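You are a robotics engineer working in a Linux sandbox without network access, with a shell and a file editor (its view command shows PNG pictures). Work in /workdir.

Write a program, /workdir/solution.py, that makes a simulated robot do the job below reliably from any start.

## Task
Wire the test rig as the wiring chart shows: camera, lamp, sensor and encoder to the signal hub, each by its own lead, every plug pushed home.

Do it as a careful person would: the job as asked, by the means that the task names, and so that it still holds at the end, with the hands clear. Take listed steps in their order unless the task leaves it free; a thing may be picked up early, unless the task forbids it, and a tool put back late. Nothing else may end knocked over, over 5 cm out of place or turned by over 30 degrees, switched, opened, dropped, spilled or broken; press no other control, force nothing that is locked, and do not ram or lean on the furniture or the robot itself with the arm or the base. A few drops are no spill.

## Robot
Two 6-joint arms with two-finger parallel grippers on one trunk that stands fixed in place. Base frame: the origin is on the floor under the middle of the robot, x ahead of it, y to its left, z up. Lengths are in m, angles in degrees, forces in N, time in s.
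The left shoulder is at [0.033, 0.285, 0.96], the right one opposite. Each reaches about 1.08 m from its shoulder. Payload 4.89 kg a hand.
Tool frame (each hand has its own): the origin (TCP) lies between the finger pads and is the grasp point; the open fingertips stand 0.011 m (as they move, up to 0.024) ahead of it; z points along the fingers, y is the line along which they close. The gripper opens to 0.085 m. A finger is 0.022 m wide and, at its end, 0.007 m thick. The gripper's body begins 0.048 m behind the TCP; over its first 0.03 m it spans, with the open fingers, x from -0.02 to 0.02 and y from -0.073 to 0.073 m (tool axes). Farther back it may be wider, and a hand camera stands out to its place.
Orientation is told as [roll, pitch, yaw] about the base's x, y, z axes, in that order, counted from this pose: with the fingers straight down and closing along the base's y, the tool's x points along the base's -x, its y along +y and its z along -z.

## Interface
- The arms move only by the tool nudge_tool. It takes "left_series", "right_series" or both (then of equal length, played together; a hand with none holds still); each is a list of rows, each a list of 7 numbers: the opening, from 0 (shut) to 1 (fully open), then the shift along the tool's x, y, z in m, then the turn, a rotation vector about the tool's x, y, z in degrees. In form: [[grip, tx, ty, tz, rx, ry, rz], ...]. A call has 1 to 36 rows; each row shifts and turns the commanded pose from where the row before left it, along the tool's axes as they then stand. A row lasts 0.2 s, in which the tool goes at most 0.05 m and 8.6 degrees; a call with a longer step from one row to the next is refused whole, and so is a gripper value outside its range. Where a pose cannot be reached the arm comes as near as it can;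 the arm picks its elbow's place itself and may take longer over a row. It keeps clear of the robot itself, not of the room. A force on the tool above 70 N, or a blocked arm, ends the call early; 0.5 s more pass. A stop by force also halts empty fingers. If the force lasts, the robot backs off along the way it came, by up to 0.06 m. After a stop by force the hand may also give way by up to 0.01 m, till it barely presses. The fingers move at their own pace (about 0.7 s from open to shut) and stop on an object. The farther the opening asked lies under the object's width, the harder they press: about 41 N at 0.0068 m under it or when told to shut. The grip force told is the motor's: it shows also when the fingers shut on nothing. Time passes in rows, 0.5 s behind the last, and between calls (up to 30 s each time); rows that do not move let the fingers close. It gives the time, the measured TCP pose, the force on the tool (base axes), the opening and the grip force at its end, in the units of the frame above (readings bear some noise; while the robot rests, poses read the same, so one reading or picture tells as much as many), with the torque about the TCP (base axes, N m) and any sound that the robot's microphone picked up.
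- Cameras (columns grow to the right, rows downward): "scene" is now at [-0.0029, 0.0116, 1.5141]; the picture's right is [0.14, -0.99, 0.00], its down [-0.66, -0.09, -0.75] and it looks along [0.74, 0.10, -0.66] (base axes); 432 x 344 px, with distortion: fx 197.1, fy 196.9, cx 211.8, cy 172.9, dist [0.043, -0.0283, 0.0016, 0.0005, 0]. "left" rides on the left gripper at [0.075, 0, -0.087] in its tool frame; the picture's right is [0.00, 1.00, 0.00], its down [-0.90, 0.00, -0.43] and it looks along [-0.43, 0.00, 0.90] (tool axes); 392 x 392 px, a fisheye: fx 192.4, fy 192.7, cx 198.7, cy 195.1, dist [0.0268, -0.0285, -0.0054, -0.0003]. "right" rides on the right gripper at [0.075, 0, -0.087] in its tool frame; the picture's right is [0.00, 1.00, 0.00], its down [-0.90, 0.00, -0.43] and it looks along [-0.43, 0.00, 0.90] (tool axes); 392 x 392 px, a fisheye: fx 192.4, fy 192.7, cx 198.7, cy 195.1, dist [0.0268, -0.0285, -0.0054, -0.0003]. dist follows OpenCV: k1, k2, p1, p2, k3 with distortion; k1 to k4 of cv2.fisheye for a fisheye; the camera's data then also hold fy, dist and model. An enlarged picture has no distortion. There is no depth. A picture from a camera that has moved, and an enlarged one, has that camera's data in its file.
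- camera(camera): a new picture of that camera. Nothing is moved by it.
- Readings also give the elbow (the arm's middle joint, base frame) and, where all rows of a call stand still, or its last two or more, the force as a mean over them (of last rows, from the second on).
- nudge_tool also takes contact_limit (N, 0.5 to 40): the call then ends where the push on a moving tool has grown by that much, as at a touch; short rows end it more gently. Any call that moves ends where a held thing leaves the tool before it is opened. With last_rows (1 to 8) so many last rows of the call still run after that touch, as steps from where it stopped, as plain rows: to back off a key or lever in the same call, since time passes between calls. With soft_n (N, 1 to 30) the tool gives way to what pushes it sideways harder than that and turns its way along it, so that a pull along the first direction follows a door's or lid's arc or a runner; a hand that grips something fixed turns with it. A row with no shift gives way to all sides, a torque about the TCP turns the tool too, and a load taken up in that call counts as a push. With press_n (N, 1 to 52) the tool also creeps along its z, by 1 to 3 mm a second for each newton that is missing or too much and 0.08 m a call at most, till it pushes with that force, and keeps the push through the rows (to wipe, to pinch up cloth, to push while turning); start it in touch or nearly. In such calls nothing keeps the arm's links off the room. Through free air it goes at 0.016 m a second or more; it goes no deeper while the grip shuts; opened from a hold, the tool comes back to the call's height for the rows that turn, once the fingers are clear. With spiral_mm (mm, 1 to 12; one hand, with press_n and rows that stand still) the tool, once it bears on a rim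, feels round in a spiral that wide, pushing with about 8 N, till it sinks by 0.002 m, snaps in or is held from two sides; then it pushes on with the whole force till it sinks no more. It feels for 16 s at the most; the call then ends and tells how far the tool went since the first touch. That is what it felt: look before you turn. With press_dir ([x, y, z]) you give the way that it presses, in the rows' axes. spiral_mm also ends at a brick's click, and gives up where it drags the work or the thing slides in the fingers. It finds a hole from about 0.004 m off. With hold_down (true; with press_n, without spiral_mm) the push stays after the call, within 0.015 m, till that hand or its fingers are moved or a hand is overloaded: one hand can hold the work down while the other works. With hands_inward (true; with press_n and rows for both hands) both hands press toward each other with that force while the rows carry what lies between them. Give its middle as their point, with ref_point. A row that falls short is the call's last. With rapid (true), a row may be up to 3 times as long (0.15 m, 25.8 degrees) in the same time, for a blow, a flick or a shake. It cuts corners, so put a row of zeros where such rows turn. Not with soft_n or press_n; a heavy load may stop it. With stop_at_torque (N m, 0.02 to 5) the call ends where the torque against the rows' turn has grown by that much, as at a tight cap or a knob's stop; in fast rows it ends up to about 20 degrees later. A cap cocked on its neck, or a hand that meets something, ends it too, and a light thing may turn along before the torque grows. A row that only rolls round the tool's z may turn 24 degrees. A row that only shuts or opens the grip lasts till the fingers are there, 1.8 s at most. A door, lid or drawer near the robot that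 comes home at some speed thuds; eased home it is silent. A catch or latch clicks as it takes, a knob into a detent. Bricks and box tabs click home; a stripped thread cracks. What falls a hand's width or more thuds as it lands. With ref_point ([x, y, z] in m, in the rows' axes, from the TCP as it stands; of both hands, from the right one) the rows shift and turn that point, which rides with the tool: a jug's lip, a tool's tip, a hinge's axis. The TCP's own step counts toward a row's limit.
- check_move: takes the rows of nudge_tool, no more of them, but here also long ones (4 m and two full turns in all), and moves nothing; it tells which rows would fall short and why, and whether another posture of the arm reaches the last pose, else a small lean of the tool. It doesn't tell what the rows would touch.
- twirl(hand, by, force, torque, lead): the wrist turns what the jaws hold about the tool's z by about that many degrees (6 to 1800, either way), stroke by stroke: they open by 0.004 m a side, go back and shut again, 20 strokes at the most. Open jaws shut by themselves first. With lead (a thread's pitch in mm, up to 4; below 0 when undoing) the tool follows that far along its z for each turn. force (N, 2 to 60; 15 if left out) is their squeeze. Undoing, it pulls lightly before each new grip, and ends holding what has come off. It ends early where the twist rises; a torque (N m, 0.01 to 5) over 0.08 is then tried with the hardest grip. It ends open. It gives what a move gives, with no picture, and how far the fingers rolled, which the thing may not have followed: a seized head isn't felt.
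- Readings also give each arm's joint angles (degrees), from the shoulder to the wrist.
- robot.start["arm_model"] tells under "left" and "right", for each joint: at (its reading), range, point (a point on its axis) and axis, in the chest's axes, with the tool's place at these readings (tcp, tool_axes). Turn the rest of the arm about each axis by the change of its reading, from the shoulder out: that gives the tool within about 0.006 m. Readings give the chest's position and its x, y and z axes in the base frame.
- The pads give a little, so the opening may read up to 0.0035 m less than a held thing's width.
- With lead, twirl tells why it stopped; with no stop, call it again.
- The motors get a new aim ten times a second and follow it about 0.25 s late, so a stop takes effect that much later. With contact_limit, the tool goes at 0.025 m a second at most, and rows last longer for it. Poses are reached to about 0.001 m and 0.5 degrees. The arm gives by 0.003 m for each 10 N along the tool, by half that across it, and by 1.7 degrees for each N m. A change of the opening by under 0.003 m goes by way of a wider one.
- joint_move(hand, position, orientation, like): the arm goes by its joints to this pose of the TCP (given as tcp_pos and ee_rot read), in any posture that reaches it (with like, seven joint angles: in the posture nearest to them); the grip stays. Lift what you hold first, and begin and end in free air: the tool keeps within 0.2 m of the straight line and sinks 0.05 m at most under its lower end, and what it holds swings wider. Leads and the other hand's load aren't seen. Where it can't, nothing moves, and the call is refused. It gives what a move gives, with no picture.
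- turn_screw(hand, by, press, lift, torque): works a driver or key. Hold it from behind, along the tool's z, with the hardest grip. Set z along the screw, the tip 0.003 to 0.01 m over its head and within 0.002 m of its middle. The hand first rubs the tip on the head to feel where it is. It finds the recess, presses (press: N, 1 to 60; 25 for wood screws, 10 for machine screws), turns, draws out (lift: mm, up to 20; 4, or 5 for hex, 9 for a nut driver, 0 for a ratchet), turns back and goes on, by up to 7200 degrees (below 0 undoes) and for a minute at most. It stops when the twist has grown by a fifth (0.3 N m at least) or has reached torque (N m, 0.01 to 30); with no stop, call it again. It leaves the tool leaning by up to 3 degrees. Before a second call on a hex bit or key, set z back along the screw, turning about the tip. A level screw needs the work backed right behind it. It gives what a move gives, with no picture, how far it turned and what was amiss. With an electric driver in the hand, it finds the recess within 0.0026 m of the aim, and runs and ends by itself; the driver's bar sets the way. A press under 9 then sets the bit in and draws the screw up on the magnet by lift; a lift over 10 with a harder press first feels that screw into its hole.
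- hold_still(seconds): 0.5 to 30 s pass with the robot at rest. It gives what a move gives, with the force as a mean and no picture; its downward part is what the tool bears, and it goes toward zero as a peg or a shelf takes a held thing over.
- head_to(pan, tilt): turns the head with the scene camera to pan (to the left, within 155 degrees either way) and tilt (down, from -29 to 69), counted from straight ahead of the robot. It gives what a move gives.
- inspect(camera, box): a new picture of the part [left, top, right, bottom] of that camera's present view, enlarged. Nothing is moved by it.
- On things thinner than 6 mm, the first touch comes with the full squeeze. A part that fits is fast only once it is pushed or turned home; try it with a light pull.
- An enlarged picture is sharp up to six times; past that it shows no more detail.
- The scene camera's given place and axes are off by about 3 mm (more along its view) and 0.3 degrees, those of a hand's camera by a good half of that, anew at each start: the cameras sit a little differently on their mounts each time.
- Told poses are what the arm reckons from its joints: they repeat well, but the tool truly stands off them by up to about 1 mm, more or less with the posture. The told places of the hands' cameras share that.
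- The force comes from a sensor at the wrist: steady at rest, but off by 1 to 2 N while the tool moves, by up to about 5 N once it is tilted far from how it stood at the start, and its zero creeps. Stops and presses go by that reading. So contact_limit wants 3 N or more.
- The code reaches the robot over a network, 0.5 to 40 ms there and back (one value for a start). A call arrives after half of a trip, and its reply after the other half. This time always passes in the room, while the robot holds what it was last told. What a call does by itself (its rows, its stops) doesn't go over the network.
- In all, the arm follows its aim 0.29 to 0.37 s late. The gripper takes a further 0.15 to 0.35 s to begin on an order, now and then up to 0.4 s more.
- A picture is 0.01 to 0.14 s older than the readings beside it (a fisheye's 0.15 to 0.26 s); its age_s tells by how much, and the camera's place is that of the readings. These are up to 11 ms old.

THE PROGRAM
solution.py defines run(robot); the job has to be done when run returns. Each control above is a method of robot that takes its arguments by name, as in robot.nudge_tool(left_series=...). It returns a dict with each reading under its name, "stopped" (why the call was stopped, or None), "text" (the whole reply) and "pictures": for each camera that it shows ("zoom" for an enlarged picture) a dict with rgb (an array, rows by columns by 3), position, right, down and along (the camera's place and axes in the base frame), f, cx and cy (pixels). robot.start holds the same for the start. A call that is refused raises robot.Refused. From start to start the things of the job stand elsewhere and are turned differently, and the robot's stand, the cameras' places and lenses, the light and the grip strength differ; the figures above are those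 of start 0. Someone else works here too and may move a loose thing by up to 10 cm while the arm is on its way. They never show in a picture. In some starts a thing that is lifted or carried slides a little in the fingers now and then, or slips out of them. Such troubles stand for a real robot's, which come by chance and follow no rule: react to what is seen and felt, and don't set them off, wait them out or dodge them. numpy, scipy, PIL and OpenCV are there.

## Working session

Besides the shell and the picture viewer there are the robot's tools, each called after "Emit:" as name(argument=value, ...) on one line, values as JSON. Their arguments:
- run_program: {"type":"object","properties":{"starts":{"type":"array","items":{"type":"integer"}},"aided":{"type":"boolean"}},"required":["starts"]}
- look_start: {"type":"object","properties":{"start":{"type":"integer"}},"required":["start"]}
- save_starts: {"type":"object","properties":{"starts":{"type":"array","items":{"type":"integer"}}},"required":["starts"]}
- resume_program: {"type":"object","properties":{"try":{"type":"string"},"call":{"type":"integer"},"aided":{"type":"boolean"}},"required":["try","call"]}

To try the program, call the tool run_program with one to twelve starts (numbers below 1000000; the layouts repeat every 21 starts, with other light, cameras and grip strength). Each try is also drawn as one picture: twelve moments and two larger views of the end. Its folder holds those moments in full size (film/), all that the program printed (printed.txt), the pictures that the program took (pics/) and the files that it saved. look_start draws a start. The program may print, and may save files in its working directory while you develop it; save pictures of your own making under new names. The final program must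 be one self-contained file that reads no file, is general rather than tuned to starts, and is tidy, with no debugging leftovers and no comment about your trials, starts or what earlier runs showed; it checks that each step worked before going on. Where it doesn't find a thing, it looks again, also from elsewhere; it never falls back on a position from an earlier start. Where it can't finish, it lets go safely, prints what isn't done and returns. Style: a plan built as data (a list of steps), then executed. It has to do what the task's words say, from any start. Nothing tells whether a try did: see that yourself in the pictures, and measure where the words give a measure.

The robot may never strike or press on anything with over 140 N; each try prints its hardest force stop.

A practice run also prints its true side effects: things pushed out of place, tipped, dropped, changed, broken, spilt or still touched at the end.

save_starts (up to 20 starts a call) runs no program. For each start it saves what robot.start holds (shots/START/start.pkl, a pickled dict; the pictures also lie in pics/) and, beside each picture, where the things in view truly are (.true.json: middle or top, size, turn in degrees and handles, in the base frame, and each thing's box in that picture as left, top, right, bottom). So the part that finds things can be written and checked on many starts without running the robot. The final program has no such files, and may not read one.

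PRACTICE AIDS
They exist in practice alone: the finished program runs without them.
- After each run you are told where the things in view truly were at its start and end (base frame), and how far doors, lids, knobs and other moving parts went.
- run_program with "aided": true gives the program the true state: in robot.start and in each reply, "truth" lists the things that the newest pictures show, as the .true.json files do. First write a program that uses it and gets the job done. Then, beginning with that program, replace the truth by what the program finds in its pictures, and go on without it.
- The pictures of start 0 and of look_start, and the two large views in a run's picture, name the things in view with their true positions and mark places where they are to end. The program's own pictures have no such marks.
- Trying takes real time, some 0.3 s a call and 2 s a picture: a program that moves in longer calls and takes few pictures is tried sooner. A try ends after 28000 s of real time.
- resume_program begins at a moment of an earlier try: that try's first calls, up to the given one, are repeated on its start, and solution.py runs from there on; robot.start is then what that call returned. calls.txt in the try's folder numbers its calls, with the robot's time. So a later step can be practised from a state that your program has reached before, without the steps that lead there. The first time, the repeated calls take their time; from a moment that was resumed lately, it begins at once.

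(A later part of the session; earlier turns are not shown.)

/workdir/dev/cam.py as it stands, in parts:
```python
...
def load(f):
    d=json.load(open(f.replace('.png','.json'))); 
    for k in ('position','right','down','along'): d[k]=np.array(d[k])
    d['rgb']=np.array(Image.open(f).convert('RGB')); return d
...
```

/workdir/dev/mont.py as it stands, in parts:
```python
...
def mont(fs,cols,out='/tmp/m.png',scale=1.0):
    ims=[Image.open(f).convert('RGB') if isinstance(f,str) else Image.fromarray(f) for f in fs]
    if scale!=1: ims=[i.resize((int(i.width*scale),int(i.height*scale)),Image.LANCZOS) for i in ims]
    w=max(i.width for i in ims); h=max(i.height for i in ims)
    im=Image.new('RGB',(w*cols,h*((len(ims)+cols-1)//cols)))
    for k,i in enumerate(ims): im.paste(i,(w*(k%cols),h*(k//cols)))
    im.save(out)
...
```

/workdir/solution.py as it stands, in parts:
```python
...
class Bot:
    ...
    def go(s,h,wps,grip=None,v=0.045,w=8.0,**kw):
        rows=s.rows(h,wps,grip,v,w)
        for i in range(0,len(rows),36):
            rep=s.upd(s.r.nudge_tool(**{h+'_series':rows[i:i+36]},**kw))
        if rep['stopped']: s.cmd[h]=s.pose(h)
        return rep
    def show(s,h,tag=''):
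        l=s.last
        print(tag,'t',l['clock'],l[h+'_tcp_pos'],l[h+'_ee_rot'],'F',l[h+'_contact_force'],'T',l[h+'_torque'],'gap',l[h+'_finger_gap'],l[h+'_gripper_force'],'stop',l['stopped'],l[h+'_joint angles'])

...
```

View /tmp/m.png

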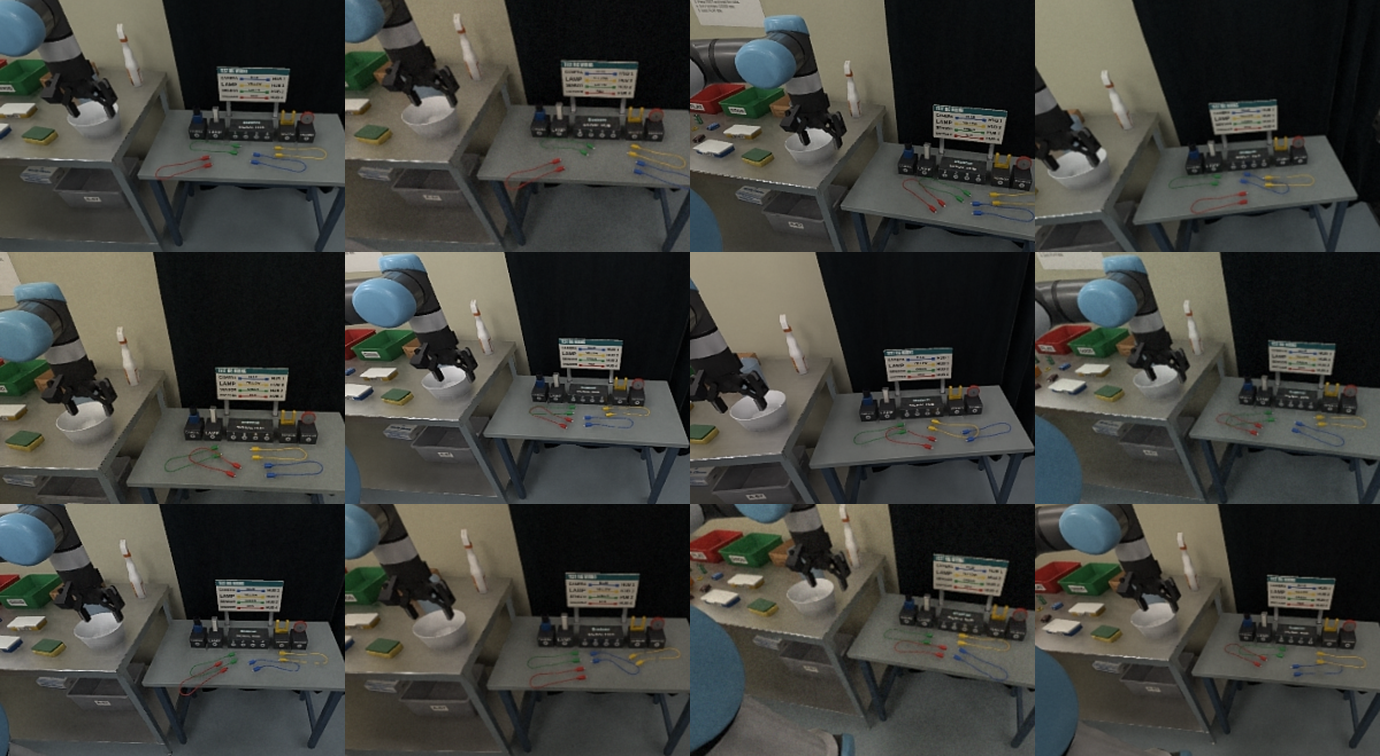

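```bash
cd /workdir; cat > src/a_head.py <<'E'
"""Wires a test rig as its chart shows.

The head camera finds the sockets, reads the chart and maps the leads. Each lead is then
connected by short plans (lists of steps) that are made from the newest map: a plug that
can be gripped goes to a free socket of its lead; one that is covered, cramped or out of
reach is first moved to a clear spot. The hand cameras guide every grip and every push.

Places are in the rig's frame: its origin lies on the bench under the middle of the row of
sockets, with x into their faces, y to the left and z up. Lengths are in m, angles in degrees.
"""
from collections import namedtuple
from functools import cached_property
from itertools import product

import cv2
import numpy as np
from scipy.optimize import least_squares, linear_sum_assignment
from scipy.spatial.transform import Rotation

HANDS = {"left": 1, "right": -1}
HUES = {"red": 0, "yellow": 48, "green": 135, "blue": 220}
LABELS = {colour: number for number, colour in enumerate(HUES, 1)}
AHEAD, LEFT, UP = np.eye(3)

# Sizes of the parts. A plug's frame lies in the middle of its body, x toward the pin.
PLUG_HALF = np.array([0.015, 0.0075, 0.0075])
PLUG_EDGE_RADIUS = 0.003
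SLEEVE_END = -0.027
SLEEVE_RADII = (0.0029, 0.005)
PIN_LENGTH = 0.010
CABLE_RADIUS = 0.002
CABLE_LENGTH = 0.39
RING_RADIUS = 0.011
HOLE_RADIUS = 0.00325
PORT_PITCH = 0.050
SOCKET_HEIGHT = 0.030

# Blocks that the arms keep out of, as lowest and highest corner: the boxes, what stands on
# them, the chart, and the room beyond the ends of the bench.
KEEP_OUT = np.array([[[0.0, -0.305, -1.0], [1.0, 0.305, 0.062]],
                     [[0.053, -0.305, -1.0], [1.0, 0.305, 0.15]],
                     [[0.18, -0.305, -1.0], [1.0, 0.305, 0.29]],
                     [[-1.0, 0.455, -1.0], [1.0, 1.0, 0.18]],
                     [[-1.0, 0.525, -1.0], [1.0, 1.0, 0.45]],
                     [[-1.0, -1.0, -1.0], [1.0, -0.525, 0.45]]])


class Setback(Exception):
    """A step did not work; the scene has to be looked at again."""


def unit(vector):
    return vector / np.linalg.norm(vector, axis=-1, keepdims=True)


def distance(a, b):
    return np.linalg.norm(a - b, axis=-1)


def level(yaw):
    """The level direction that lies yaw degrees to the left of x."""
    return np.array([np.cos(np.radians(yaw)), np.sin(np.radians(yaw)), 0.0])


def heading(vector):
    return float(np.degrees(np.arctan2(vector[1], vector[0])))


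def wrap(angle):
    return (angle + 180.0) % 360.0 - 180.0


def turned(roll=0.0, pitch=0.0, yaw=0.0):
    return Rotation.from_euler("xyz", [roll, pitch, yaw], degrees=True).as_matrix()


def at_height(point, height):
    return np.array([point[0], point[1], height])


def grid(corner, across, down, columns, rows):
    """Points of a flat raster, rows by columns by 3."""
    u, v = np.meshgrid(np.arange(columns), np.arange(rows))
    return corner + u[..., None] * across + v[..., None] * down


def patch(xs, ys, height):
    """A level raster between two bounds in x and two in y, with a point to each mm."""
    columns, rows = (int(round(1000 * (high - low))) + 1 for low, high in (xs, ys))
    return grid(np.array([xs[0], ys[0], height]), 0.001 * AHEAD, 0.001 * LEFT, columns, rows)


class Pose(namedtuple("Pose", "at axes")):
    """A place and three axes (the columns of a matrix)."""

    def world(self, points):
        return np.asarray(points) @ self.axes.T + self.at

    def local(self, points):
        return (np.asarray(points) - self.at) @ self.axes

    def then(self, other):
        return Pose(self.world(other.at), self.axes @ other.axes)

    def inverse(self):
        return Pose(-self.at @ self.axes, self.axes.T)

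    def shifted(self, by):
        return Pose(self.at + by, self.axes)

    @property
    def ahead(self):
        return self.axes[:, 0]

    @property
    def yaw(self):
        return heading(self.ahead)


BASE = Pose(np.zeros(3), np.eye(3))


E
cat > src/b_view.py <<'E'
# ---------------------------------------------------------------- pictures

class View:
    """A picture with the camera that took it, placed in a given frame."""

    def __init__(self, picture, frame=BASE):
        self.rgb = np.asarray(picture["rgb"])
        axes = np.stack([picture[key] for key in ("right", "down", "along")], 1)
        self.pose = frame.inverse().then(Pose(np.array(picture["position"], float), axes))
        self.focal = np.array([picture["f"], picture.get("fy", picture["f"])])
        self.centre = np.array([picture["cx"], picture["cy"]])
        self.fisheye = picture.get("model") == "fisheye"
        self.size = np.array(self.rgb.shape[1::-1])

    def project(self, points):
        """Pixels of points: exact in enlarged pictures, good enough to aim in wide ones."""
        local = self.pose.local(points)
        if self.fisheye:
            off_axis = np.maximum(np.linalg.norm(local[..., :2], axis=-1, keepdims=True), 1e-9)
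            flat = local[..., :2] * np.arctan2(off_axis, local[..., 2:]) / off_axis
        else:
            flat = local[..., :2] / np.maximum(local[..., 2:], 1e-6)
        return flat * self.focal + self.centre

    def box_round(self, point, radius):
        """The part of the picture to enlarge so as to see this far to either side of a point."""
        half = np.minimum(self.focal[0] * radius / distance(point, self.pose.at) / self.size[0], 0.45) * self.size
        middle = np.clip(self.project(point), half + 1, self.size - half - 1)
        return [int(round(edge)) for edge in (*(middle - half), *(middle + half))]

    def rays(self, pixels):
        flat = (np.asarray(pixels) - self.centre) / self.focal
        return unit(np.concatenate([flat, np.ones_like(flat[..., :1])], -1) @ self.pose.axes.T)

    def onto(self, points, plane_point, normal):
        """Slides points along their lines of sight onto a plane."""
        sight = np.asarray(points) - self.pose.at
        return self.pose.at + sight * ((plane_point - self.pose.at) @ normal / (sight @ normal))[..., None]

    def margin(self, points):
        """How many pixels inside the picture each point lies."""
        pixels = self.project(points)
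        return np.minimum(pixels, self.size - 1 - pixels).min(-1)

    def sample(self, image, points, mode=cv2.INTER_LINEAR):
        pixels = self.project(points).astype(np.float32)
        return cv2.remap(image, pixels[..., 0], pixels[..., 1], mode)

    def seen_at(self, points):
        """The lead colours that show at a raster of points."""
        return self.sample(self.labels, points, cv2.INTER_NEAREST)

    @cached_property
    def grey(self):
        return self.rgb.astype(np.float32).mean(2)

    @cached_property
    def hsv(self):
        """Hue, saturation and value, with the colour cast of the grey parts taken out."""
        rgb = self.rgb.astype(np.float32)
        high, low = rgb.max(2), rgb.min(2)
        greys = rgb[(high - low < 0.3 * high) & (high > 50)]
        if len(greys) > 500:
            rgb = rgb / np.median(greys / greys.mean(1, keepdims=True), 0).astype(np.float32)
        return cv2.split(cv2.cvtColor(cv2.GaussianBlur(rgb, (0, 0), 0.6), cv2.COLOR_RGB2HSV))

    @cached_property
    def chroma(self):
        return self.hsv[1] * self.hsv[2]

    @cached_property
    def labels(self):
        """Each pixel's lead colour: a value of LABELS, else 0."""
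        hue, saturation, _ = self.hsv
        nearby = cv2.dilate(self.chroma, np.ones((5, 5), np.uint8))
        coloured = (saturation > 0.3) & (self.chroma > np.maximum(20, 0.4 * nearby))
        labels = np.zeros(hue.shape, np.uint8)
        for colour, middle in HUES.items():
            labels[coloured & (np.abs(wrap(hue - middle)) < 24)] = LABELS[colour]
        return labels


def mosaic(views, layer, points, mode=cv2.INTER_LINEAR):
    """Samples a layer at a raster of points, each from the picture that shows it best."""
    best = np.argmax([view.margin(points) for view in views], 0)
    return np.choose(best, [view.sample(getattr(view, layer), points, mode) for view in views])


def peaks(score, threshold, spacing):
    """Local maxima as (value, column, row), best first, to a fraction of a pixel."""
    size = 2 * int(spacing) + 1
    tops = (score > threshold) & (score >= cv2.dilate(score, np.ones((size, size), np.uint8)))
    found = []
    for row, column in np.argwhere(tops[1:-1, 1:-1]) + 1:
        lines = score[row, column - 1:column + 2], score[row - 1:row + 2, column]
        shift = [0.5 * (a - c) / min(a - 2 * b + c, -1e-9) for a, b, c in lines]
        found.append((float(score[row, column]), column + shift[0], row + shift[1]))
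    return sorted(found, reverse=True)


def ring_match(image, pixel, radius):
    """How well each spot of a head-on picture matches a socket's ring, out to a radius."""
    half = int(round(radius / pixel))
    out = pixel * np.hypot(*np.mgrid[-half:half + 1, -half:half + 1])
    ring = np.clip(np.minimum(out - HOLE_RADIUS, RING_RADIUS - out) / pixel + 0.5, 0, 1)
    ring = cv2.GaussianBlur(ring.astype(np.float32), (0, 0), 0.7)
    return np.pad(cv2.matchTemplate(image, ring, cv2.TM_CCOEFF_NORMED), half)


def spot_ring(view, expected, reach, radius):
    """Where a ring shows on the faces within reach of its expected place, or None."""
    pixel = 0.0004
    half = int((reach + radius) / pixel) + 2
    across, down = -pixel * LEFT, -pixel * UP
    corner = expected - half * (across + down)
    image = view.sample(view.grey, grid(corner, across, down, 2 * half + 1, 2 * half + 1))
    found = peaks(ring_match(image, pixel, radius), 0.7, 10)
    return corner + found[0][1] * across + found[0][2] * down if found else None


E
cat > src/c_rig.py <<'E'
# ---------------------------------------------------------------- the rig and its chart

Link = namedtuple("Link", "colour device port")


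def rings_in(views, middle):
    """The longest row of rings in head camera pictures, from the left, on an upright plane through a point."""
    pixel = 0.001
    across, down = -pixel * LEFT, -pixel * UP
    corner = middle - 500 * across - 250 * down
    image = mosaic(views, "grey", grid(corner, across, down, 1000, 500))
    score = np.max([ring_match(image, pixel * scale, 0.0135) for scale in (0.75, 0.87, 1.0, 1.15, 1.3)], 0)
    rings = np.array([corner + u * across + v * down for _, u, v in peaks(score, 0.68, 12)[:30]])
    row = []
    for first in range(len(rings)):
        for second in range(first):
            along = unit(rings[first] - rings[second])
            near = np.linalg.norm(np.cross(rings - rings[first], along), axis=1) < 0.003
            if abs(along[2]) < 0.3 and near.sum() > len(row):
                row = list(rings[near])
    return np.array(sorted(row, key=lambda ring: -ring[1]))


class Rig:
    """The row of sockets. The hub's four ports stand closest together, and their pitch gives the scale."""

    def __init__(self, view, rings):
        sight = view.onto(rings, rings.mean(0), UP) - view.pose.at
        gaps = distance(sight[1:], sight[:-1])
        first = int(np.argmin([gaps[k:k + 3].sum() for k in range(len(gaps) - 2)]))
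        places = view.pose.at + sight * 3 * PORT_PITCH / gaps[first:first + 3].sum()
        slope = np.polyfit(places[:, 1], places[:, 0], 1)[0]
        self.frame = Pose(places.mean(0) - SOCKET_HEIGHT * UP, turned(yaw=-np.degrees(np.arctan(slope))))
        self.sockets = self.frame.local(places) * LEFT + SOCKET_HEIGHT * UP
        self.ports = list(range(first, first + 4))
        self.devices = [k for k in range(len(places)) if k not in self.ports]

    def seat(self, socket):
        """The pose of a plug that is home in a socket."""
        return BASE.shifted(self.sockets[socket] - PLUG_HALF[0] * AHEAD)

    def label(self, views, socket):
        """The lettering over a socket, as an ink picture."""
        pixel = 0.0005
        half = 0.015 if socket in self.ports else 0.033
        points = grid(self.sockets[socket] + [0.0, half, 0.0315], -pixel * LEFT, -pixel * UP, int(2 * half / pixel), 39)
        view = max(views, key=lambda view: view.margin(self.sockets[socket]))
        return view.sample(view.grey, points, cv2.INTER_CUBIC)

    def offset_in(self, view):
        """By how much the row stands off its expected pose in a hand camera's picture, or None."""
        pairs = [(socket, spot_ring(view, socket, 0.018, 0.0135)) for socket in self.sockets if view.margin(socket) > 25]
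        pairs = [(socket, ring) for socket, ring in pairs if ring is not None]
        if len(pairs) < 4:
            return None
        sockets, rings = np.array(pairs).transpose(1, 0, 2)

        def offset(change):
            return Pose(0.01 * change[:3], turned(yaw=0.4 * change[3]))

        def misfit(change):
            return np.append((view.project(offset(change).world(sockets)) - view.project(rings)) / 0.4, change)

        fit = least_squares(misfit, np.zeros(4), loss="soft_l1")
        return offset(fit.x) if np.median(np.abs(fit.fun)) < 2.5 else None


def ink_mask(ink):
    low, high = np.percentile(ink, [30, 99])
    return ink >= low + 0.45 * (high - low)


def lettering(ink):
    """Lettering cut to its bounds and brought to one size, for comparing."""
    rows, columns = np.nonzero(ink_mask(ink))
    cut = ink[rows.min():rows.max() + 1, columns.min():columns.max() + 1]
    shape = cv2.GaussianBlur(cv2.resize(cut, (64, 20), interpolation=cv2.INTER_LINEAR), (0, 0), 1.0).ravel()
    return (shape - shape.mean()) / (shape.std() * np.sqrt(shape.size) + 1e-9)


def last_letter(ink):
    columns = np.flatnonzero(ink_mask(ink).any(0))
    breaks = np.flatnonzero(np.diff(columns) > 2)
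    first = columns[breaks[-1] + 1] if len(breaks) else columns[0]
    return ink[:, max(first - 2, 0):columns[-1] + 3]


def pair_up(printed, labels):
    """For each piece of lettering the label that reads the same, or None if one is in doubt."""
    likeness = np.array([[lettering(a) @ lettering(b) for b in labels] for a in printed])
    rows, columns = linear_sum_assignment(-likeness)
    return columns if likeness[rows, columns].min() > 0.45 else None


def read_chart(view, middle, rig, rig_views):
    """The chart's rows from the top, or None. A row reads: device, coloured lead, hub port."""
    pixel = 0.0005
    across, down = -pixel * LEFT, -pixel * UP
    points = grid(middle - 600 * across - 450 * down, across, down, 1200, 900)
    grey = view.sample(view.grey, points, cv2.INTER_CUBIC)
    colours = view.seen_at(points)
    bright = (grey > 0.6 * np.percentile(grey, 98)).astype(np.uint8)
    bright = cv2.morphologyEx(bright, cv2.MORPH_OPEN, np.ones((7, 7), np.uint8))
    outlines = cv2.findContours(bright, cv2.RETR_EXTERNAL, cv2.CHAIN_APPROX_SIMPLE)[0]
    rows = []
    for colour, label in LABELS.items():
        _, _, boxes, middles = cv2.connectedComponentsWithStats((colours == label).astype(np.uint8))
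        for (left, _, width, height, _), (column, row) in zip(boxes[1:], middles[1:]):
            boards = [o for o in outlines if cv2.pointPolygonTest(o, (float(column), float(row)), False) > 0]
            if width > max(120, 5 * height) and boards:
                edge, _, span, _ = cv2.boundingRect(boards[0])
                ink = -grey[int(row - 0.115 * width):int(row + 0.07 * width)]
                words = ink[:, edge + 10:left - 6], ink[:, left + width + 6:edge + span - 10]
                if all(word.size for word in words):
                    rows.append((row, colour, *words))
    rows.sort(key=lambda row: row[0])
    if len({row[1] for row in rows}) != len(rig.devices) or len(rows) != len(rig.devices):
        return None
    devices = pair_up([row[2] for row in rows], [rig.label(rig_views, k) for k in rig.devices])
    ports = pair_up([last_letter(row[3]) for row in rows], [rig.label(rig_views, k) for k in rig.ports])
    if devices is None or ports is None:
        return None
    return [Link(row[1], rig.devices[d], rig.ports[p]) for row, d, p in zip(rows, devices, ports)]


E
cat > src/d_plug.py <<'E'
# ---------------------------------------------------------------- plugs and leads

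PLUG_TOP = patch((-0.012, 0.012), (-0.005, 0.005), PLUG_HALF[2])


def plug_distance(points):
    """Signed distance from points in a plug's frame to its body and sleeve."""
    beyond = np.abs(points) - (PLUG_HALF - PLUG_EDGE_RADIUS)
    body = np.linalg.norm(np.maximum(beyond, 0), axis=-1) + np.minimum(beyond.max(-1), 0) - PLUG_EDGE_RADIUS
    x = points[..., 0]
    side = np.hypot(points[..., 1], points[..., 2]) - np.interp(x, [SLEEVE_END, -PLUG_HALF[0]], SLEEVE_RADII)
    return np.minimum(body, np.maximum(side, np.maximum(SLEEVE_END - x, x)))


def passing(view, rays, plug):
    """How far each line of sight passes outside a plug (below 0: through it), and where, in its frame."""
    origin, rays = plug.local(view.pose.at), rays @ plug.axes
    depths = -(rays @ origin)[:, None] + np.arange(-0.029, 0.0205, 0.001)
    points = origin + depths[..., None] * rays[:, None]
    gaps = plug_distance(points)
    return gaps.min(1), points[np.arange(len(rays)), gaps.argmin(1)]


def outline(view, colour):
    """Points on the rim of a colour, each moved to where the colour falls off most steeply."""
    mask = (view.labels == LABELS[colour]).astype(np.uint8)
    rims = cv2.findContours(mask, cv2.RETR_LIST, cv2.CHAIN_APPROX_NONE)[0]
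    rims = [rim[:, 0] for rim in rims if len(rim) > 12]
    if not rims:
        return np.zeros((0, 2))
    points = np.concatenate(rims)
    smooth = cv2.GaussianBlur(mask.astype(np.float32), (0, 0), 1.5)
    outward = -np.stack(np.gradient(smooth)[::-1], -1)[points[:, 1], points[:, 0]]
    outward = unit(outward + 1e-9)
    steps = np.arange(-4, 4.1, 0.5)
    probes = (points[:, None] + steps[:, None] * outward[:, None]).astype(np.float32)
    fall = np.maximum(-np.diff(cv2.remap(view.chroma, probes[..., 0], probes[..., 1], cv2.INTER_LINEAR)), 0)
    fall = np.maximum(fall - 0.5 * fall.max(1, keepdims=True), 0) + 1e-9
    points = points + outward * (fall @ (steps[1:] - 0.25) / fall.sum(1))[:, None]
    return points[np.minimum(points, view.size - 1 - points).min(1) > 3]


Fit = namedtuple("Fit", "pose filled covered matched")


def fit_plug(view, colour, guesses, slack, gripped=False):
    """Fits a plug's shape to its outline in a picture, beginning from each of the guesses.

    slack tells how far the plug may differ from a guess: three shifts and three turns, in its
    own frame. The result tells which share of its top shows the colour, which share shows
    another lead, and how many m of outline agree with it. The sides of a gripped plug lie
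    in the shade of the pads and are left out.
    """
    rim = view.rays(outline(view, colour))
    rim = rim[np.linalg.norm(np.cross(guesses[0].at - view.pose.at, rim), axis=1) < 0.05]
    pixel = distance(guesses[0].at, view.pose.at) / view.focal[0]
    noise = max(0.5 * pixel, 0.00012)

    def varied(guess, change):
        change = change * slack
        return guess.then(Pose(change[:3], turned(*change[3:])))

    def near(plug, width):
        off, where = passing(view, rim, plug)
        usable = where[:, 0] > SLEEVE_END + 0.001
        if gripped:
            usable &= (np.abs(where[:, 1]) < 0.006) | (where[:, 0] < -PLUG_HALF[0])
        return rim[usable & (np.abs(off) < width)]

    def misfit(change, guess, rays, width):
        off = passing(view, rays, varied(guess, change))[0]
        return np.concatenate([off / np.hypot(1, off / width) / noise * np.sqrt(25 / len(rays)), change])

    fits = []
    for guess in guesses:
        change = np.zeros(6)
        for width in 1.5 * noise + np.array([0.003, 0.001, 0.0]):
            rays = near(varied(guess, change), 3 * width)
            if len(rays) >= 20:
                change = least_squares(misfit, change, args=(guess, rays[::len(rays) // 110 + 1], width),
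                                       max_nfev=12, ftol=1e-3).x
        pose = varied(guess, change)
        shown = view.seen_at(pose.world(PLUG_TOP))
        filled = (shown == LABELS[colour]).mean()
        fits.append(Fit(pose, filled, (shown > 0).mean() - filled, pixel * len(near(pose, 2.5 * noise))))
    return max(fits, key=lambda fit: fit.matched * (fit.filled + fit.covered))


def fit_cable(view, colour, guess):
    """The pose of a lying cable near a guess (x along it), or None."""
    lines = []
    for turn in range(-30, 31, 3):
        pose = guess.then(Pose(np.zeros(3), turned(yaw=turn)))
        shown = view.seen_at(pose.world(patch((-0.012, 0.012), (-0.014, 0.014), 0.0))) == LABELS[colour]
        profile = np.convolve(shown.mean(1), [-0.1, -0.1, 0.0, 0.3, 0.4, 0.3, 0.0, -0.1, -0.1], "same")
        lines += [(value - 0.005 * abs(row - 14), turn, 0.001 * (row - 14)) for row, value in enumerate(profile)]
    value, turn, shift = max(lines)
    return guess.then(Pose(shift * level(turn + 90), turned(yaw=turn))) if value > 0.65 else None


def plug_stencil(yaw, shear, pixel, half):
    """Weights that match a lying plug in a map; shear is how far the map shifts a point per m of height."""
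    axes = turned(yaw=yaw)

    def shape(xs, radii, height):
        corners = np.array([[x, side * r, top * r * height] for x, r in zip(xs, radii)
                            for side in (-1, 1) for top in (-1, 1)]) @ axes.T
        flat = (corners[:, :2] + corners[:, 2:] * shear) / pixel + half
        mask = np.zeros((2 * half + 1,) * 2, np.uint8)
        cv2.fillConvexPoly(mask, cv2.convexHull(np.round(flat * 16).astype(np.int32)), 1, shift=4)
        return mask > 0

    body = shape((-0.0143, 0.0143), (0.0068, 0.0068), 0.9)
    sleeve = shape((SLEEVE_END, -0.015), (0.0035, 0.005), 0.4) & ~body
    cable = shape((-0.045, SLEEVE_END), (0.005, 0.003), 1.0)
    around = shape((-0.021, 0.027), (0.0105, 0.0105), 1.0) & ~(body | sleeve | cable)
    return ((body + 2.0 * sleeve) / (body.sum() + 2.0 * sleeve.sum()) - 0.8 * around / around.sum()).astype(np.float32)


class Bench:
    """What lies on the bench, from pictures taken at one place. Maps have columns along x and rows along y."""

    RASTER = patch((-0.36, 0.04), (-0.47, 0.47), CABLE_RADIUS)

    def __init__(self, views):
        self.views = views
        self.map = self.seen_at(self.RASTER)
        self.front = self.front_edge()

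    def seen_at(self, points):
        return mosaic(self.views, "labels", points, cv2.INTER_NEAREST)

    def lookup(self, image, points):
        """The values of a map at points."""
        cells = np.round(1000 * (np.asarray(points) - self.RASTER[0, 0])).astype(int)
        return image[np.clip(cells[..., 1], 0, image.shape[0] - 1), np.clip(cells[..., 0], 0, image.shape[1] - 1)]

    def front_edge(self):
        """The x at which the bench's top ends."""
        points = patch((-0.36, -0.1), (-0.25, 0.25), 0.0)
        profile = np.median(mosaic(self.views, "grey", points), 0)
        drops = np.flatnonzero(profile[:-6] < 0.87 * profile[6:])
        return points[0, drops[-1] if len(drops) else 0, 0]

    def room(self, ignored=None):
        """A map of how far each spot is from the leads, but for the one of the ignored colour."""
        taken = (self.map > 0) & (self.map != LABELS.get(ignored)) & (self.RASTER[..., 0] > self.front)
        return 0.001 * cv2.distanceTransform((~taken).astype(np.uint8), cv2.DIST_L2, 5)

    def plugged(self, colour, seat):
        """The pose of a plug that sits in a socket, home or not, or None."""
        view = max(self.views, key=lambda view: view.margin(seat.at))
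        if (view.seen_at(seat.world(PLUG_TOP - 0.004 * AHEAD)) == LABELS[colour]).mean() < 0.25:
            return None
        fit = fit_plug(view, colour, [seat], [0.005, 0.001, 0.0002, 1, 1, 2])
        x, y, _ = seat.local(fit.pose.at)
        inside = x > -PIN_LENGTH - 0.001 and abs(y) < 0.004 and abs(fit.pose.yaw) < 12
        return fit.pose if inside and fit.filled > 0.4 and fit.filled + fit.covered > 0.7 else None

    def loose_plugs(self, colour, plugged):
        """The poses of a colour's plugs that lie on the bench, the clearest first."""
        raster = self.RASTER + (PLUG_HALF[2] - CABLE_RADIUS) * UP
        shown = self.seen_at(raster) * (raster[..., 0] > self.front - 0.02)
        own = (shown == LABELS[colour]).astype(np.float32)
        evidence = np.pad(own + 0.5 * ((shown > 0) - own), 60)
        eye = self.views[0].pose.at
        found = []
        for _, column, row in peaks(cv2.GaussianBlur(own, (0, 0), 5), 0.5, 9)[:8]:
            column, row = int(round(column)), int(round(row))
            spot = raster[row, column]
            shear = (spot - eye)[:2] / (eye - spot)[2]
            window = evidence[row + 8:row + 113, column + 8:column + 113]
            options = []
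            for yaw in range(-180, 180, 8):
                score = cv2.matchTemplate(window, plug_stencil(yaw, shear, 0.001, 38), cv2.TM_CCORR)
                _, value, _, (u, v) = cv2.minMaxLoc(score)
                options.append((value, yaw, u - 14, v - 14))
            value, yaw, u, v = max(options)
            found.append((value, Pose(spot + 0.001 * np.array([u, v, 0]), turned(yaw=yaw))))
        known = [self.views[0].onto(plug.at, raster[0, 0], UP) for plug in plugged]
        plugs = []
        for value, plug in sorted(found, key=lambda item: -item[0]):
            if value > 0.55 and self.front < plug.at[0] < 0 and all(distance(plug.at, at) > 0.014 for at in known):
                plugs.append(plug)
                known.append(plug.at)
        return plugs[:2 - len(plugged)]

    def trace(self, colour, plug, others):
        """Follows the cable from a plug until it ends or meets one of the others: poses 5 mm apart."""
        own = self.map == LABELS[colour]
        strength = cv2.GaussianBlur(np.where(own, 1.0, 0.4 * (self.map > 0)).astype(np.float32), (0, 0), 1.5)
        point, *ends = [self.views[0].onto(end.world(SLEEVE_END * AHEAD), CABLE_RADIUS * UP, UP)
                        for end in (plug, *others)]
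        yaw, turns, course = plug.yaw + 180, np.arange(-40, 41, 4), []
        while len(course) < CABLE_LENGTH / 0.005 + 8 and all(distance(point, end) > 0.008 for end in ends):
            ways = np.array([level(yaw + turn) for turn in turns])
            scores = self.lookup(strength, point + ways[:, None] * np.arange(0.002, 0.015, 0.001)[:, None]).mean(1)
            best = int(np.argmax(scores - 0.002 * np.abs(turns)))
            if scores[best] < 0.2:
                break
            yaw += turns[best]
            point = point + 0.005 * ways[best]
            course.append(Pose(point, turned(yaw=yaw)))
        return course


E
cat > dev/t_plug.py <<'E'
import sys,glob,time,json; sys.path.insert(0,'/workdir/dev')
from cam import load; from mont import mont
exec(''.join(open(f).read() for f in sorted(glob.glob('/workdir/src/[a-d]_*.py'))))
np.set_printoptions(precision=1,suppress=True,linewidth=160)
ims=[]
PAL=np.array([[90,90,90],[255,0,0],[255,255,0],[0,200,0],[60,90,255]],np.uint8)
for D in sorted(glob.glob('runs/007_*/pics/')):
    s=int(D[14:-6])
    tr=[t for t in json.load(open(f'shots/{s}/pics/000_scene.true.json'))['things'] if 'plug' in t['name']]
    pics=[load(D+n+'_zoom.png') for n in ('004','005')]
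    vs=[View(p) for p in pics]
    rig=Rig(vs[0],rings_in(vs,np.array([0.85,0,0.77])))
    vs=[View(p,rig.frame) for p in pics]
    ch=read_chart(View(load(D+'003_zoom.png'),rig.frame),np.array([0.2,0,0.19]),rig,vs)
    t=time.time()
    b=Bench(vs); im=PAL[b.map].copy(); errs=[]; cnt=[]; L=[]
    px=lambda p:tuple(((p-b.RASTER[0,0])*1000)[:2].astype(int))
    for c in HUES:
        ps=b.loose_plugs(c,[]); cnt.append(len(ps))
        for p in ps:
            cv2.arrowedLine(im,px(p.at),px(p.at+0.03*p.ahead),(255,255,255),1)
        co=b.trace(c,ps[0],ps[1:]); L.append(len(co)*5)
        for q in co: cv2.circle(im,px(q.at),1,(0,0,0),-1)
    cv2.line(im,px(np.array([b.front,-.5,0])),px(np.array([b.front,.5,0])),(255,255,255),1)
    off=rig.offset_in(View(load(D+'008_zoom.png'),rig.frame))
    print(s,ch and ''.join(l.colour[0]+str(l.device)+str(l.port) for l in ch),cnt,L,round(b.front,3),round(time.time()-t,2), off and (1000*rig.frame.then(off).at,round(rig.frame.then(off).yaw,2)),1000*rig.frame.at)
    ims.append(np.ascontiguousarray(im.transpose(1,0,2)[::-1,::-1]))
mont(ims,3,scale=0.55)
E
python3 dev/t_plug.py
```

```text
1 b02y14g63r75 [2, 2, 2, 2] [140, 410, 405, 415] -0.236 1.18 None [872.   11.4 736.1]
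10 b02y14g63r75 [2, 2, 2, 2] [160, 195, 405, 145] -0.237 1.27 (array([824.1,  15. , 739.8]), -0.02) [833.2  12.9 740. ]
12 b02y14g63r75 [2, 2, 2, 2] [405, 405, 405, 410] -0.237 1.18 (array([874.8,  65.9, 738.4]), 0.01) [878.8  67.9 739.8]
13 b02y14g63r75 [2, 2, 2, 2] [410, 410, 405, 420] -0.238 1.25 None [876.7  14.6 744.8]
14 b02y14g63r75 [2, 2, 2, 2] [415, 410, 415, 410] -0.237 1.23 (array([826.6,  14.1, 739.5]), 0.06) [826.2   9.1 735. ]
17 b02y14g63r75 [2, 2, 2, 2] [405, 405, 410, 410] -0.237 1.45 (array([875.7,  64.8, 738.4]), 0.21) [875.5  69.9 740.6]
19 b02y14g63r75 [2, 2, 2, 2] [410, 285, 415, 155] -0.237 1.17 None [877.8 -35.  739.8]
2 b02y14g63r75 [2, 2, 2, 2] [180, 410, 415, 415] -0.237 1.27 (array([873.4,  62.3, 740.8]), -0.16) [879.3  60.7 741. ]
3 b02y14g63r75 [2, 2, 2, 2] [425, 410, 420, 410] -0.237 1.25 (array([825. ,  10.4, 740.7]), 0.06) [820.4  10.7 743.4]
6 b02y14g63r75 [2, 2, 2, 2] [415, 195, 415, 415] -0.237 1.3 (array([825. , -33.8, 740.8]), 0.15) [824.1 -38.1 739.1]
8 b02y14g63r75 [2, 2, 2, 2] [410, 410, 185, 415] -0.236 1.33 (array([825.4,  62.1, 739.1]), 0.11) [820.8  70.1 739.3]
9 b02y14g63r75 [2, 2, 2, 2] [405, 410, 415, 410] -0.237 1.25 (array([824.3,  12.2, 739.3]), -0.29) [824.3  13.5 740.3]
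```

View /tmp/m.png

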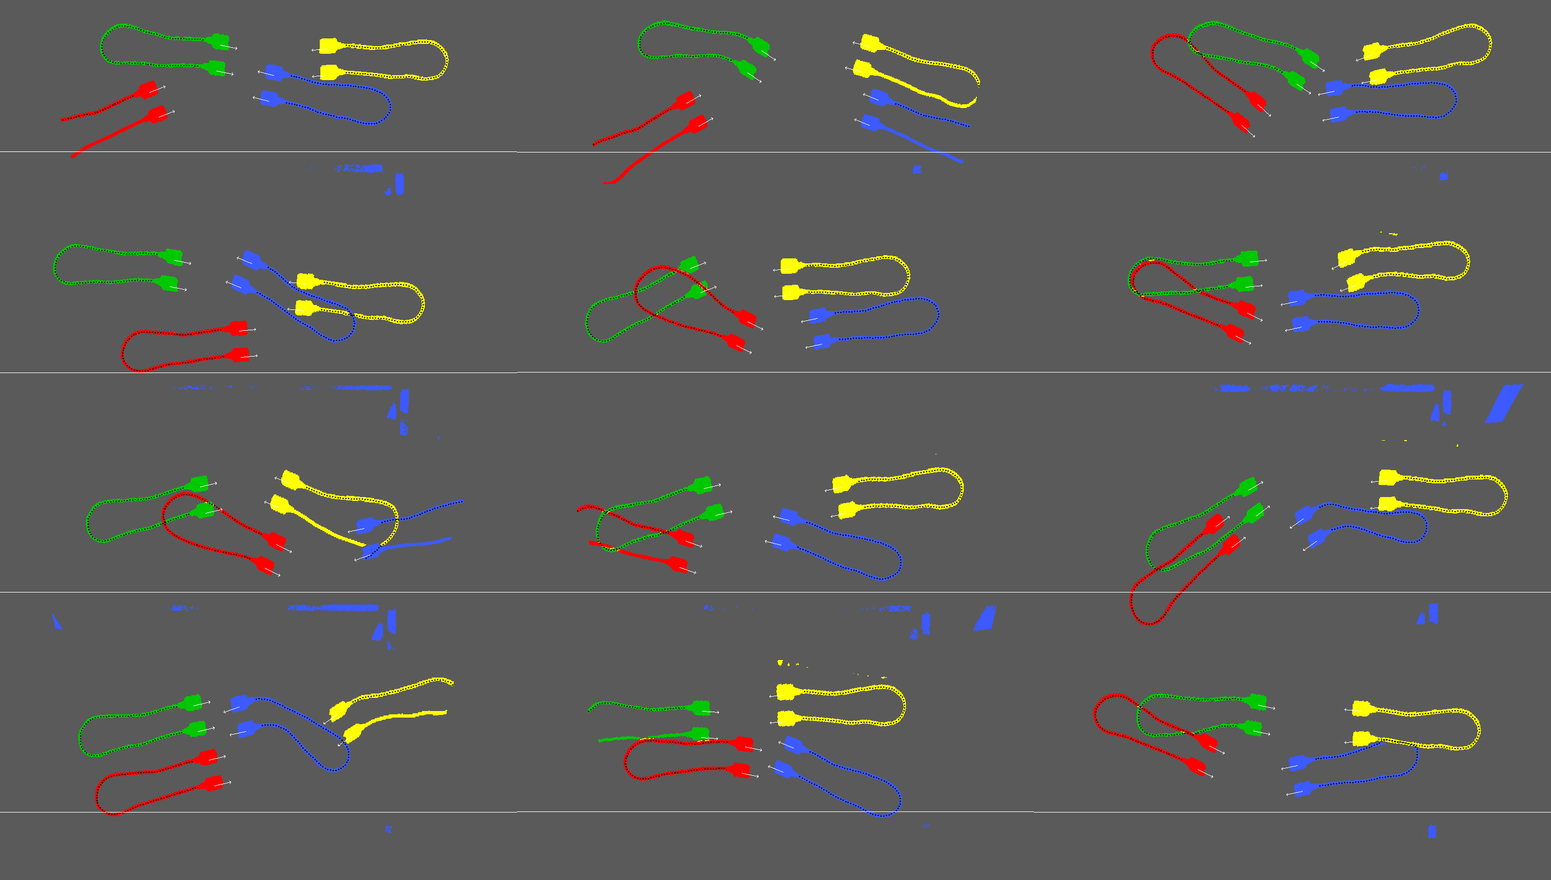

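```bash
cd /workdir; sed -i 's/^CABLE_LENGTH = 0.39/CABLE_LENGTH = 0.415/' src/a_head.py
cat > src/e_arm.py <<'E'
# ---------------------------------------------------------------- the robot

FINGERS_DOWN = np.diag([-1.0, 1.0, -1.0])
FULL_OPENING = 0.085
FINGER_LENGTH = 0.0235
FINGER_HALF_WIDTH = 0.011
FINGER_THICKNESS = 0.007


class Stance(namedtuple("Stance", "at yaw tilt")):
    """A place of the TCP, with the fingers leaning by tilt toward the heading yaw."""

    @property
    def pose(self):
        return Pose(self.at, turned(0.0, -self.tilt, self.yaw) @ FINGERS_DOWN)

    @property
    def tip_height(self):
        """The height of the lowest corner of the fingertips."""
        tilt = np.radians(self.tilt)
        return self.at[2] - FINGER_LENGTH * np.cos(tilt) - FINGER_HALF_WIDTH * abs(np.sin(tilt))

    def shifted(self, by):
        return self._replace(at=self.at + by)

    def lifted_to(self, tip_height):
        return self.shifted((tip_height - self.tip_height) * UP)


def gripper_hull(opening):
    """Points on the outside of a gripper that is nearly shut, in its tool frame."""
    depths = [-0.25, -0.10, -0.09, -0.07, -0.02, -0.012, FINGER_LENGTH]
    widths = [0.04, 0.037, 0.02, 0.019, 0.013, 0.011, FINGER_HALF_WIDTH]
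    spans = np.array([0.025, 0.025, 0.045, 0.052, 0.03, 0.013, FINGER_THICKNESS]) + opening / 2
    points = []
    for z in np.concatenate([np.arange(FINGER_LENGTH, -0.03, -0.005), np.arange(-0.03, -0.25, -0.02)]):
        x, y = np.interp(z, depths, widths), np.interp(z, depths, spans)
        points += product((-x, 0.0, x), (-y, -opening / 2, opening / 2, y), [z])
    points += product((-0.055, 0.095), (-0.02, 0.02), (-0.08, -0.12))
    return np.array(points)


def block_clearance(points):
    """How far points stay from the blocks that the arms keep out of."""
    points = np.asarray(points)[:, None]
    return np.maximum(KEEP_OUT[:, 0] - points, points - KEEP_OUT[:, 1]).max(-1).min()


class Body:
    """The robot's controls, with its newest readings."""

    def __init__(self, robot):
        self.robot = robot
        self.readings = dict(robot.start)

    def call(self, control, **arguments):
        try:
            reply = getattr(self.robot, control)(**arguments)
        except self.robot.Refused as refusal:
            raise Setback(f"{control} was refused: {refusal}") from refusal
        self.readings.update(reply)
        return reply

    def enlarged(self, camera, box):
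        return self.call("inspect", camera=camera, box=box)["pictures"]["zoom"]


class Head:
    def __init__(self, body):
        self.body = body
        self.wide = View(body.readings["pictures"]["scene"])

    def turn_to(self, point):
        sight = point - self.wide.pose.at
        self.body.call("head_to", pan=heading(sight), tilt=float(np.degrees(np.arcsin(-unit(sight)[2]))))
        self.body.call("hold_still", seconds=0.5)
        self.wide = View(self.body.call("camera", camera="scene")["pictures"]["scene"])

    def pictures(self, frame, points, radius):
        return [self.body.enlarged("scene", self.wide.box_round(frame.world(point), radius)) for point in points]


class Arm:
    """One arm. frame is the rig's pose as its own camera sees it, and floor the height at which it feels the bench."""

    def __init__(self, body, name):
        self.body, self.name, self.side = body, name, HANDS[name]
        self.frame = BASE
        self.floor = 0.0
        self.opening = FULL_OPENING
        self.wide = View(body.readings["pictures"][name], self.pose)
        model = body.readings["arm_model"][name]
        joints, axes, tcp = np.array(model["point"]), np.array(model["axis"]), np.array(model["tcp"])
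        self.shoulder = joints[0] + body.readings["chest position"]
        self.wrist_step = abs((joints[6] - joints[5]) @ axes[5])
        self.hand_length = abs((tcp - joints[5]) @ axes[6])
        self.wrist_offset = (joints[6] - joints[0]) @ axes[1]
        self.length = sum(np.linalg.norm(np.cross(joints[a] - joints[b], axes[1])) for a, b in ((1, 3), (3, 4)))

    def reading(self, name):
        return self.body.readings[f"{self.name}_{name}"]

    @property
    def pose(self):
        in_base = Pose(np.array(self.reading("tcp_pos")), turned(*self.reading("ee_rot")) @ FINGERS_DOWN)
        return self.frame.inverse().then(in_base)

    @property
    def stance(self):
        pose = self.pose
        return Stance(pose.at, self.unwound(heading(pose.axes[:, 1]) - 90), -np.degrees(np.arcsin(pose.axes[2, 0])))

    def unwound(self, yaw):
        """A heading, counted so that the way to any other stays within the wrist's range."""
        return wrap(yaw + 20 * self.side) - 20 * self.side

    def reach_left(self, stance):
        """By how many m the arm could stretch farther than to a stance; below 0 if it is no place for the arm."""
        pose, shoulder = stance.pose, self.frame.local(self.shoulder)
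        wrist = pose.at - self.hand_length * pose.axes[:, 2] - shoulder
        swing = heading(wrist) - np.degrees(np.arcsin(np.clip(self.wrist_offset / np.hypot(*wrist[:2]), -1, 1)))
        sideways = level(swing + 90)
        forearm_end = wrist - self.wrist_offset * sideways - self.wrist_step * unit(np.cross(pose.axes[:, 2], sideways))
        if abs(self.unwound(stance.yaw) - swing) > 160 or block_clearance([shoulder + forearm_end]) < 0.06:
            return -1.0
        return self.length - np.linalg.norm(forearm_end)

    def nudge(self, rows, **options):
        grip = self.opening / FULL_OPENING
        return self.body.call("nudge_tool", **{f"{self.name}_series": [[grip, *map(float, row)] for row in rows]},
                              **options)

    def rows_through(self, stances, pace):
        """Rows from the measured pose through the stances, each at most pace long."""
        pose, start, rows = self.pose, self.stance, []
        for goal in stances:
            goal = goal._replace(yaw=self.unwound(goal.yaw))
            turn = np.hypot(goal.yaw - start.yaw, goal.tilt - start.tilt)
            count = max(1, int(np.ceil(max(distance(goal.at, start.at) / pace, turn / 7.5))))
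            for share in np.arange(1, count + 1) / count:
                after = Stance(*(a + share * (b - a) for a, b in zip(start, goal))).pose
                step = pose.inverse().then(after)
                rows.append([*step.at, *Rotation.from_matrix(step.axes).as_rotvec(degrees=True)])
                pose = after
            start = goal
        return rows

    def move(self, *stances, pace=0.045, settle=False):
        """Goes through free air; settle waits at the end, so that a picture shows the hand at rest."""
        rows = self.rows_through(stances, pace) + [np.zeros(6)] * (2 if settle else 0)
        for first in range(0, len(rows), 36):
            stopped = self.nudge(rows[first:first + 36])["stopped"]
            if stopped:
                raise Setback(f"the {self.name} arm was {stopped}")
        if distance(self.pose.at, stances[-1].at) > 0.012:
            raise Setback(f"the {self.name} arm fell short")

    def feel(self, *stances, limit=5.0, pace=0.005):
        """Goes slowly until the push on the tool has grown by the limit; gives the reply."""
        return self.nudge(self.rows_through(stances, pace)[:36], contact_limit=limit)

    def grip(self, opening):
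        """Opens or shuts the fingers; gives the gap at which they end."""
        self.opening = opening
        self.nudge([np.zeros(6)])
        return self.reading("finger_gap")

    def look(self, point, radius):
        box = self.wide.box_round(self.pose.local(point), radius)
        return View(self.body.enlarged(self.name, box), self.frame)


E
cat > src/f_plan.py <<'E'
# ---------------------------------------------------------------- choosing what to do

PLUG_OPENING = 0.025
CABLE_OPENING = 0.016
HULLS = {opening: gripper_hull(opening) for opening in (PLUG_OPENING, CABLE_OPENING)}
TILTS = (20, 10, 0, 30)
LOW_TIPS = 0.0015
TIPS_OVER_CABLE = 0.0048
SPARE_REACH = 0.015

# A way to take hold of a lead. spot is the pose of the plug or of the bit of cable that is gripped;
# ends tells where the loose plugs will lie, in the spot's frame, once it is laid down again; slack
# is how far the spot may go from the end that is plugged in; hang is how far the plugs hang under it.
Hold = namedtuple("Hold", "cost arm spot stance opening ends slack hang")


def plug_stance(plug, tilt, tip_height=LOW_TIPS):
    """The stance with the pads on a level plug's body, and the fingertips that high over its underside."""
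    stance = Stance(plug.at, plug.yaw, tilt).lifted_to(plug.at[2] - PLUG_HALF[2] + tip_height)
    return stance.shifted(-(0.002 + (stance.at - plug.at)[2] * np.tan(np.radians(tilt))) * level(plug.yaw))


def flanks(inner, outer, half_length, height):
    """Rasters to both sides of a frame's x axis."""
    strip = patch((-half_length, half_length), (inner, outer), height)
    return np.concatenate([strip, strip * [1, -1, 1]])


class Planner:
    """Weighs the ways to get on with one lead, from one look at the bench."""

    def __init__(self, rig, arms, bench, links, link, failures):
        self.rig, self.arms, self.bench, self.failures = rig, arms, bench, failures
        self.colour, self.label = link.colour, LABELS[link.colour]
        self.plugged = bench.plugged_ends[link]
        self.loose = bench.loose_ends[link]
        self.free = [socket for socket in (link.port, link.device) if socket not in self.plugged]
        self.anchors = [plug.world(SLEEVE_END * AHEAD) for plug in self.plugged.values()]
        self.all_plugs = [plug for other in links
                          for plug in (*bench.plugged_ends[other].values(), *bench.loose_ends[other])]
        self.fixed_labels = [LABELS[other.colour] for other in links if other != link and bench.plugged_ends[other]]

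    def is_clear(self, stance, opening, held=None):
        """Whether the gripper stays off the rig and off all plugs but the one that it holds."""
        points = stance.pose.world(HULLS[opening])
        near = [plug for plug in self.all_plugs if plug is not held and distance(plug.at, stance.at) < 0.1]
        return block_clearance(points) > 0.003 and all(plug_distance(plug.local(points)).min() > 0.002 for plug in near)

    def doubt(self, spot, opening):
        """The cost of holding a spot where such a hold has failed before."""
        return sum(3.0 for at, tried in self.failures if tried == opening and distance(at, spot.at) < 0.02)

    def plug_holds(self):
        for plug in self.loose:
            over = self.bench.seen_at(plug.world(patch((-0.013, 0.022), (-0.004, 0.004), PLUG_HALF[2])))
            if np.mean((over > 0) & (over != self.label)) > 0.06:
                continue
            beside = self.bench.seen_at(plug.world(flanks(0.008, 0.022, 0.015, CABLE_RADIUS - PLUG_HALF[2])))
            crowded = np.mean((beside > 0) & (beside != self.label)) > 0.02
            for arm, (rank, tilt) in product(self.arms, enumerate(TILTS)):
                stance = plug_stance(plug, tilt)
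                if arm.reach_left(stance) > SPARE_REACH and self.is_clear(stance, PLUG_OPENING, plug):
                    cost = 0.15 * rank + crowded * (0.3 + 0.04 * tilt) + self.doubt(plug, PLUG_OPENING)
                    yield Hold(cost, arm, plug, stance, PLUG_OPENING, [BASE], CABLE_LENGTH - 0.07, 0.0)

    def cable_spots(self):
        """Bits of the cable, each with its length of cable to the nearest loose plug."""
        ends = [*self.loose, *self.plugged.values()]
        for plug in ends if len(self.loose) < 2 - len(self.plugged) else self.loose:
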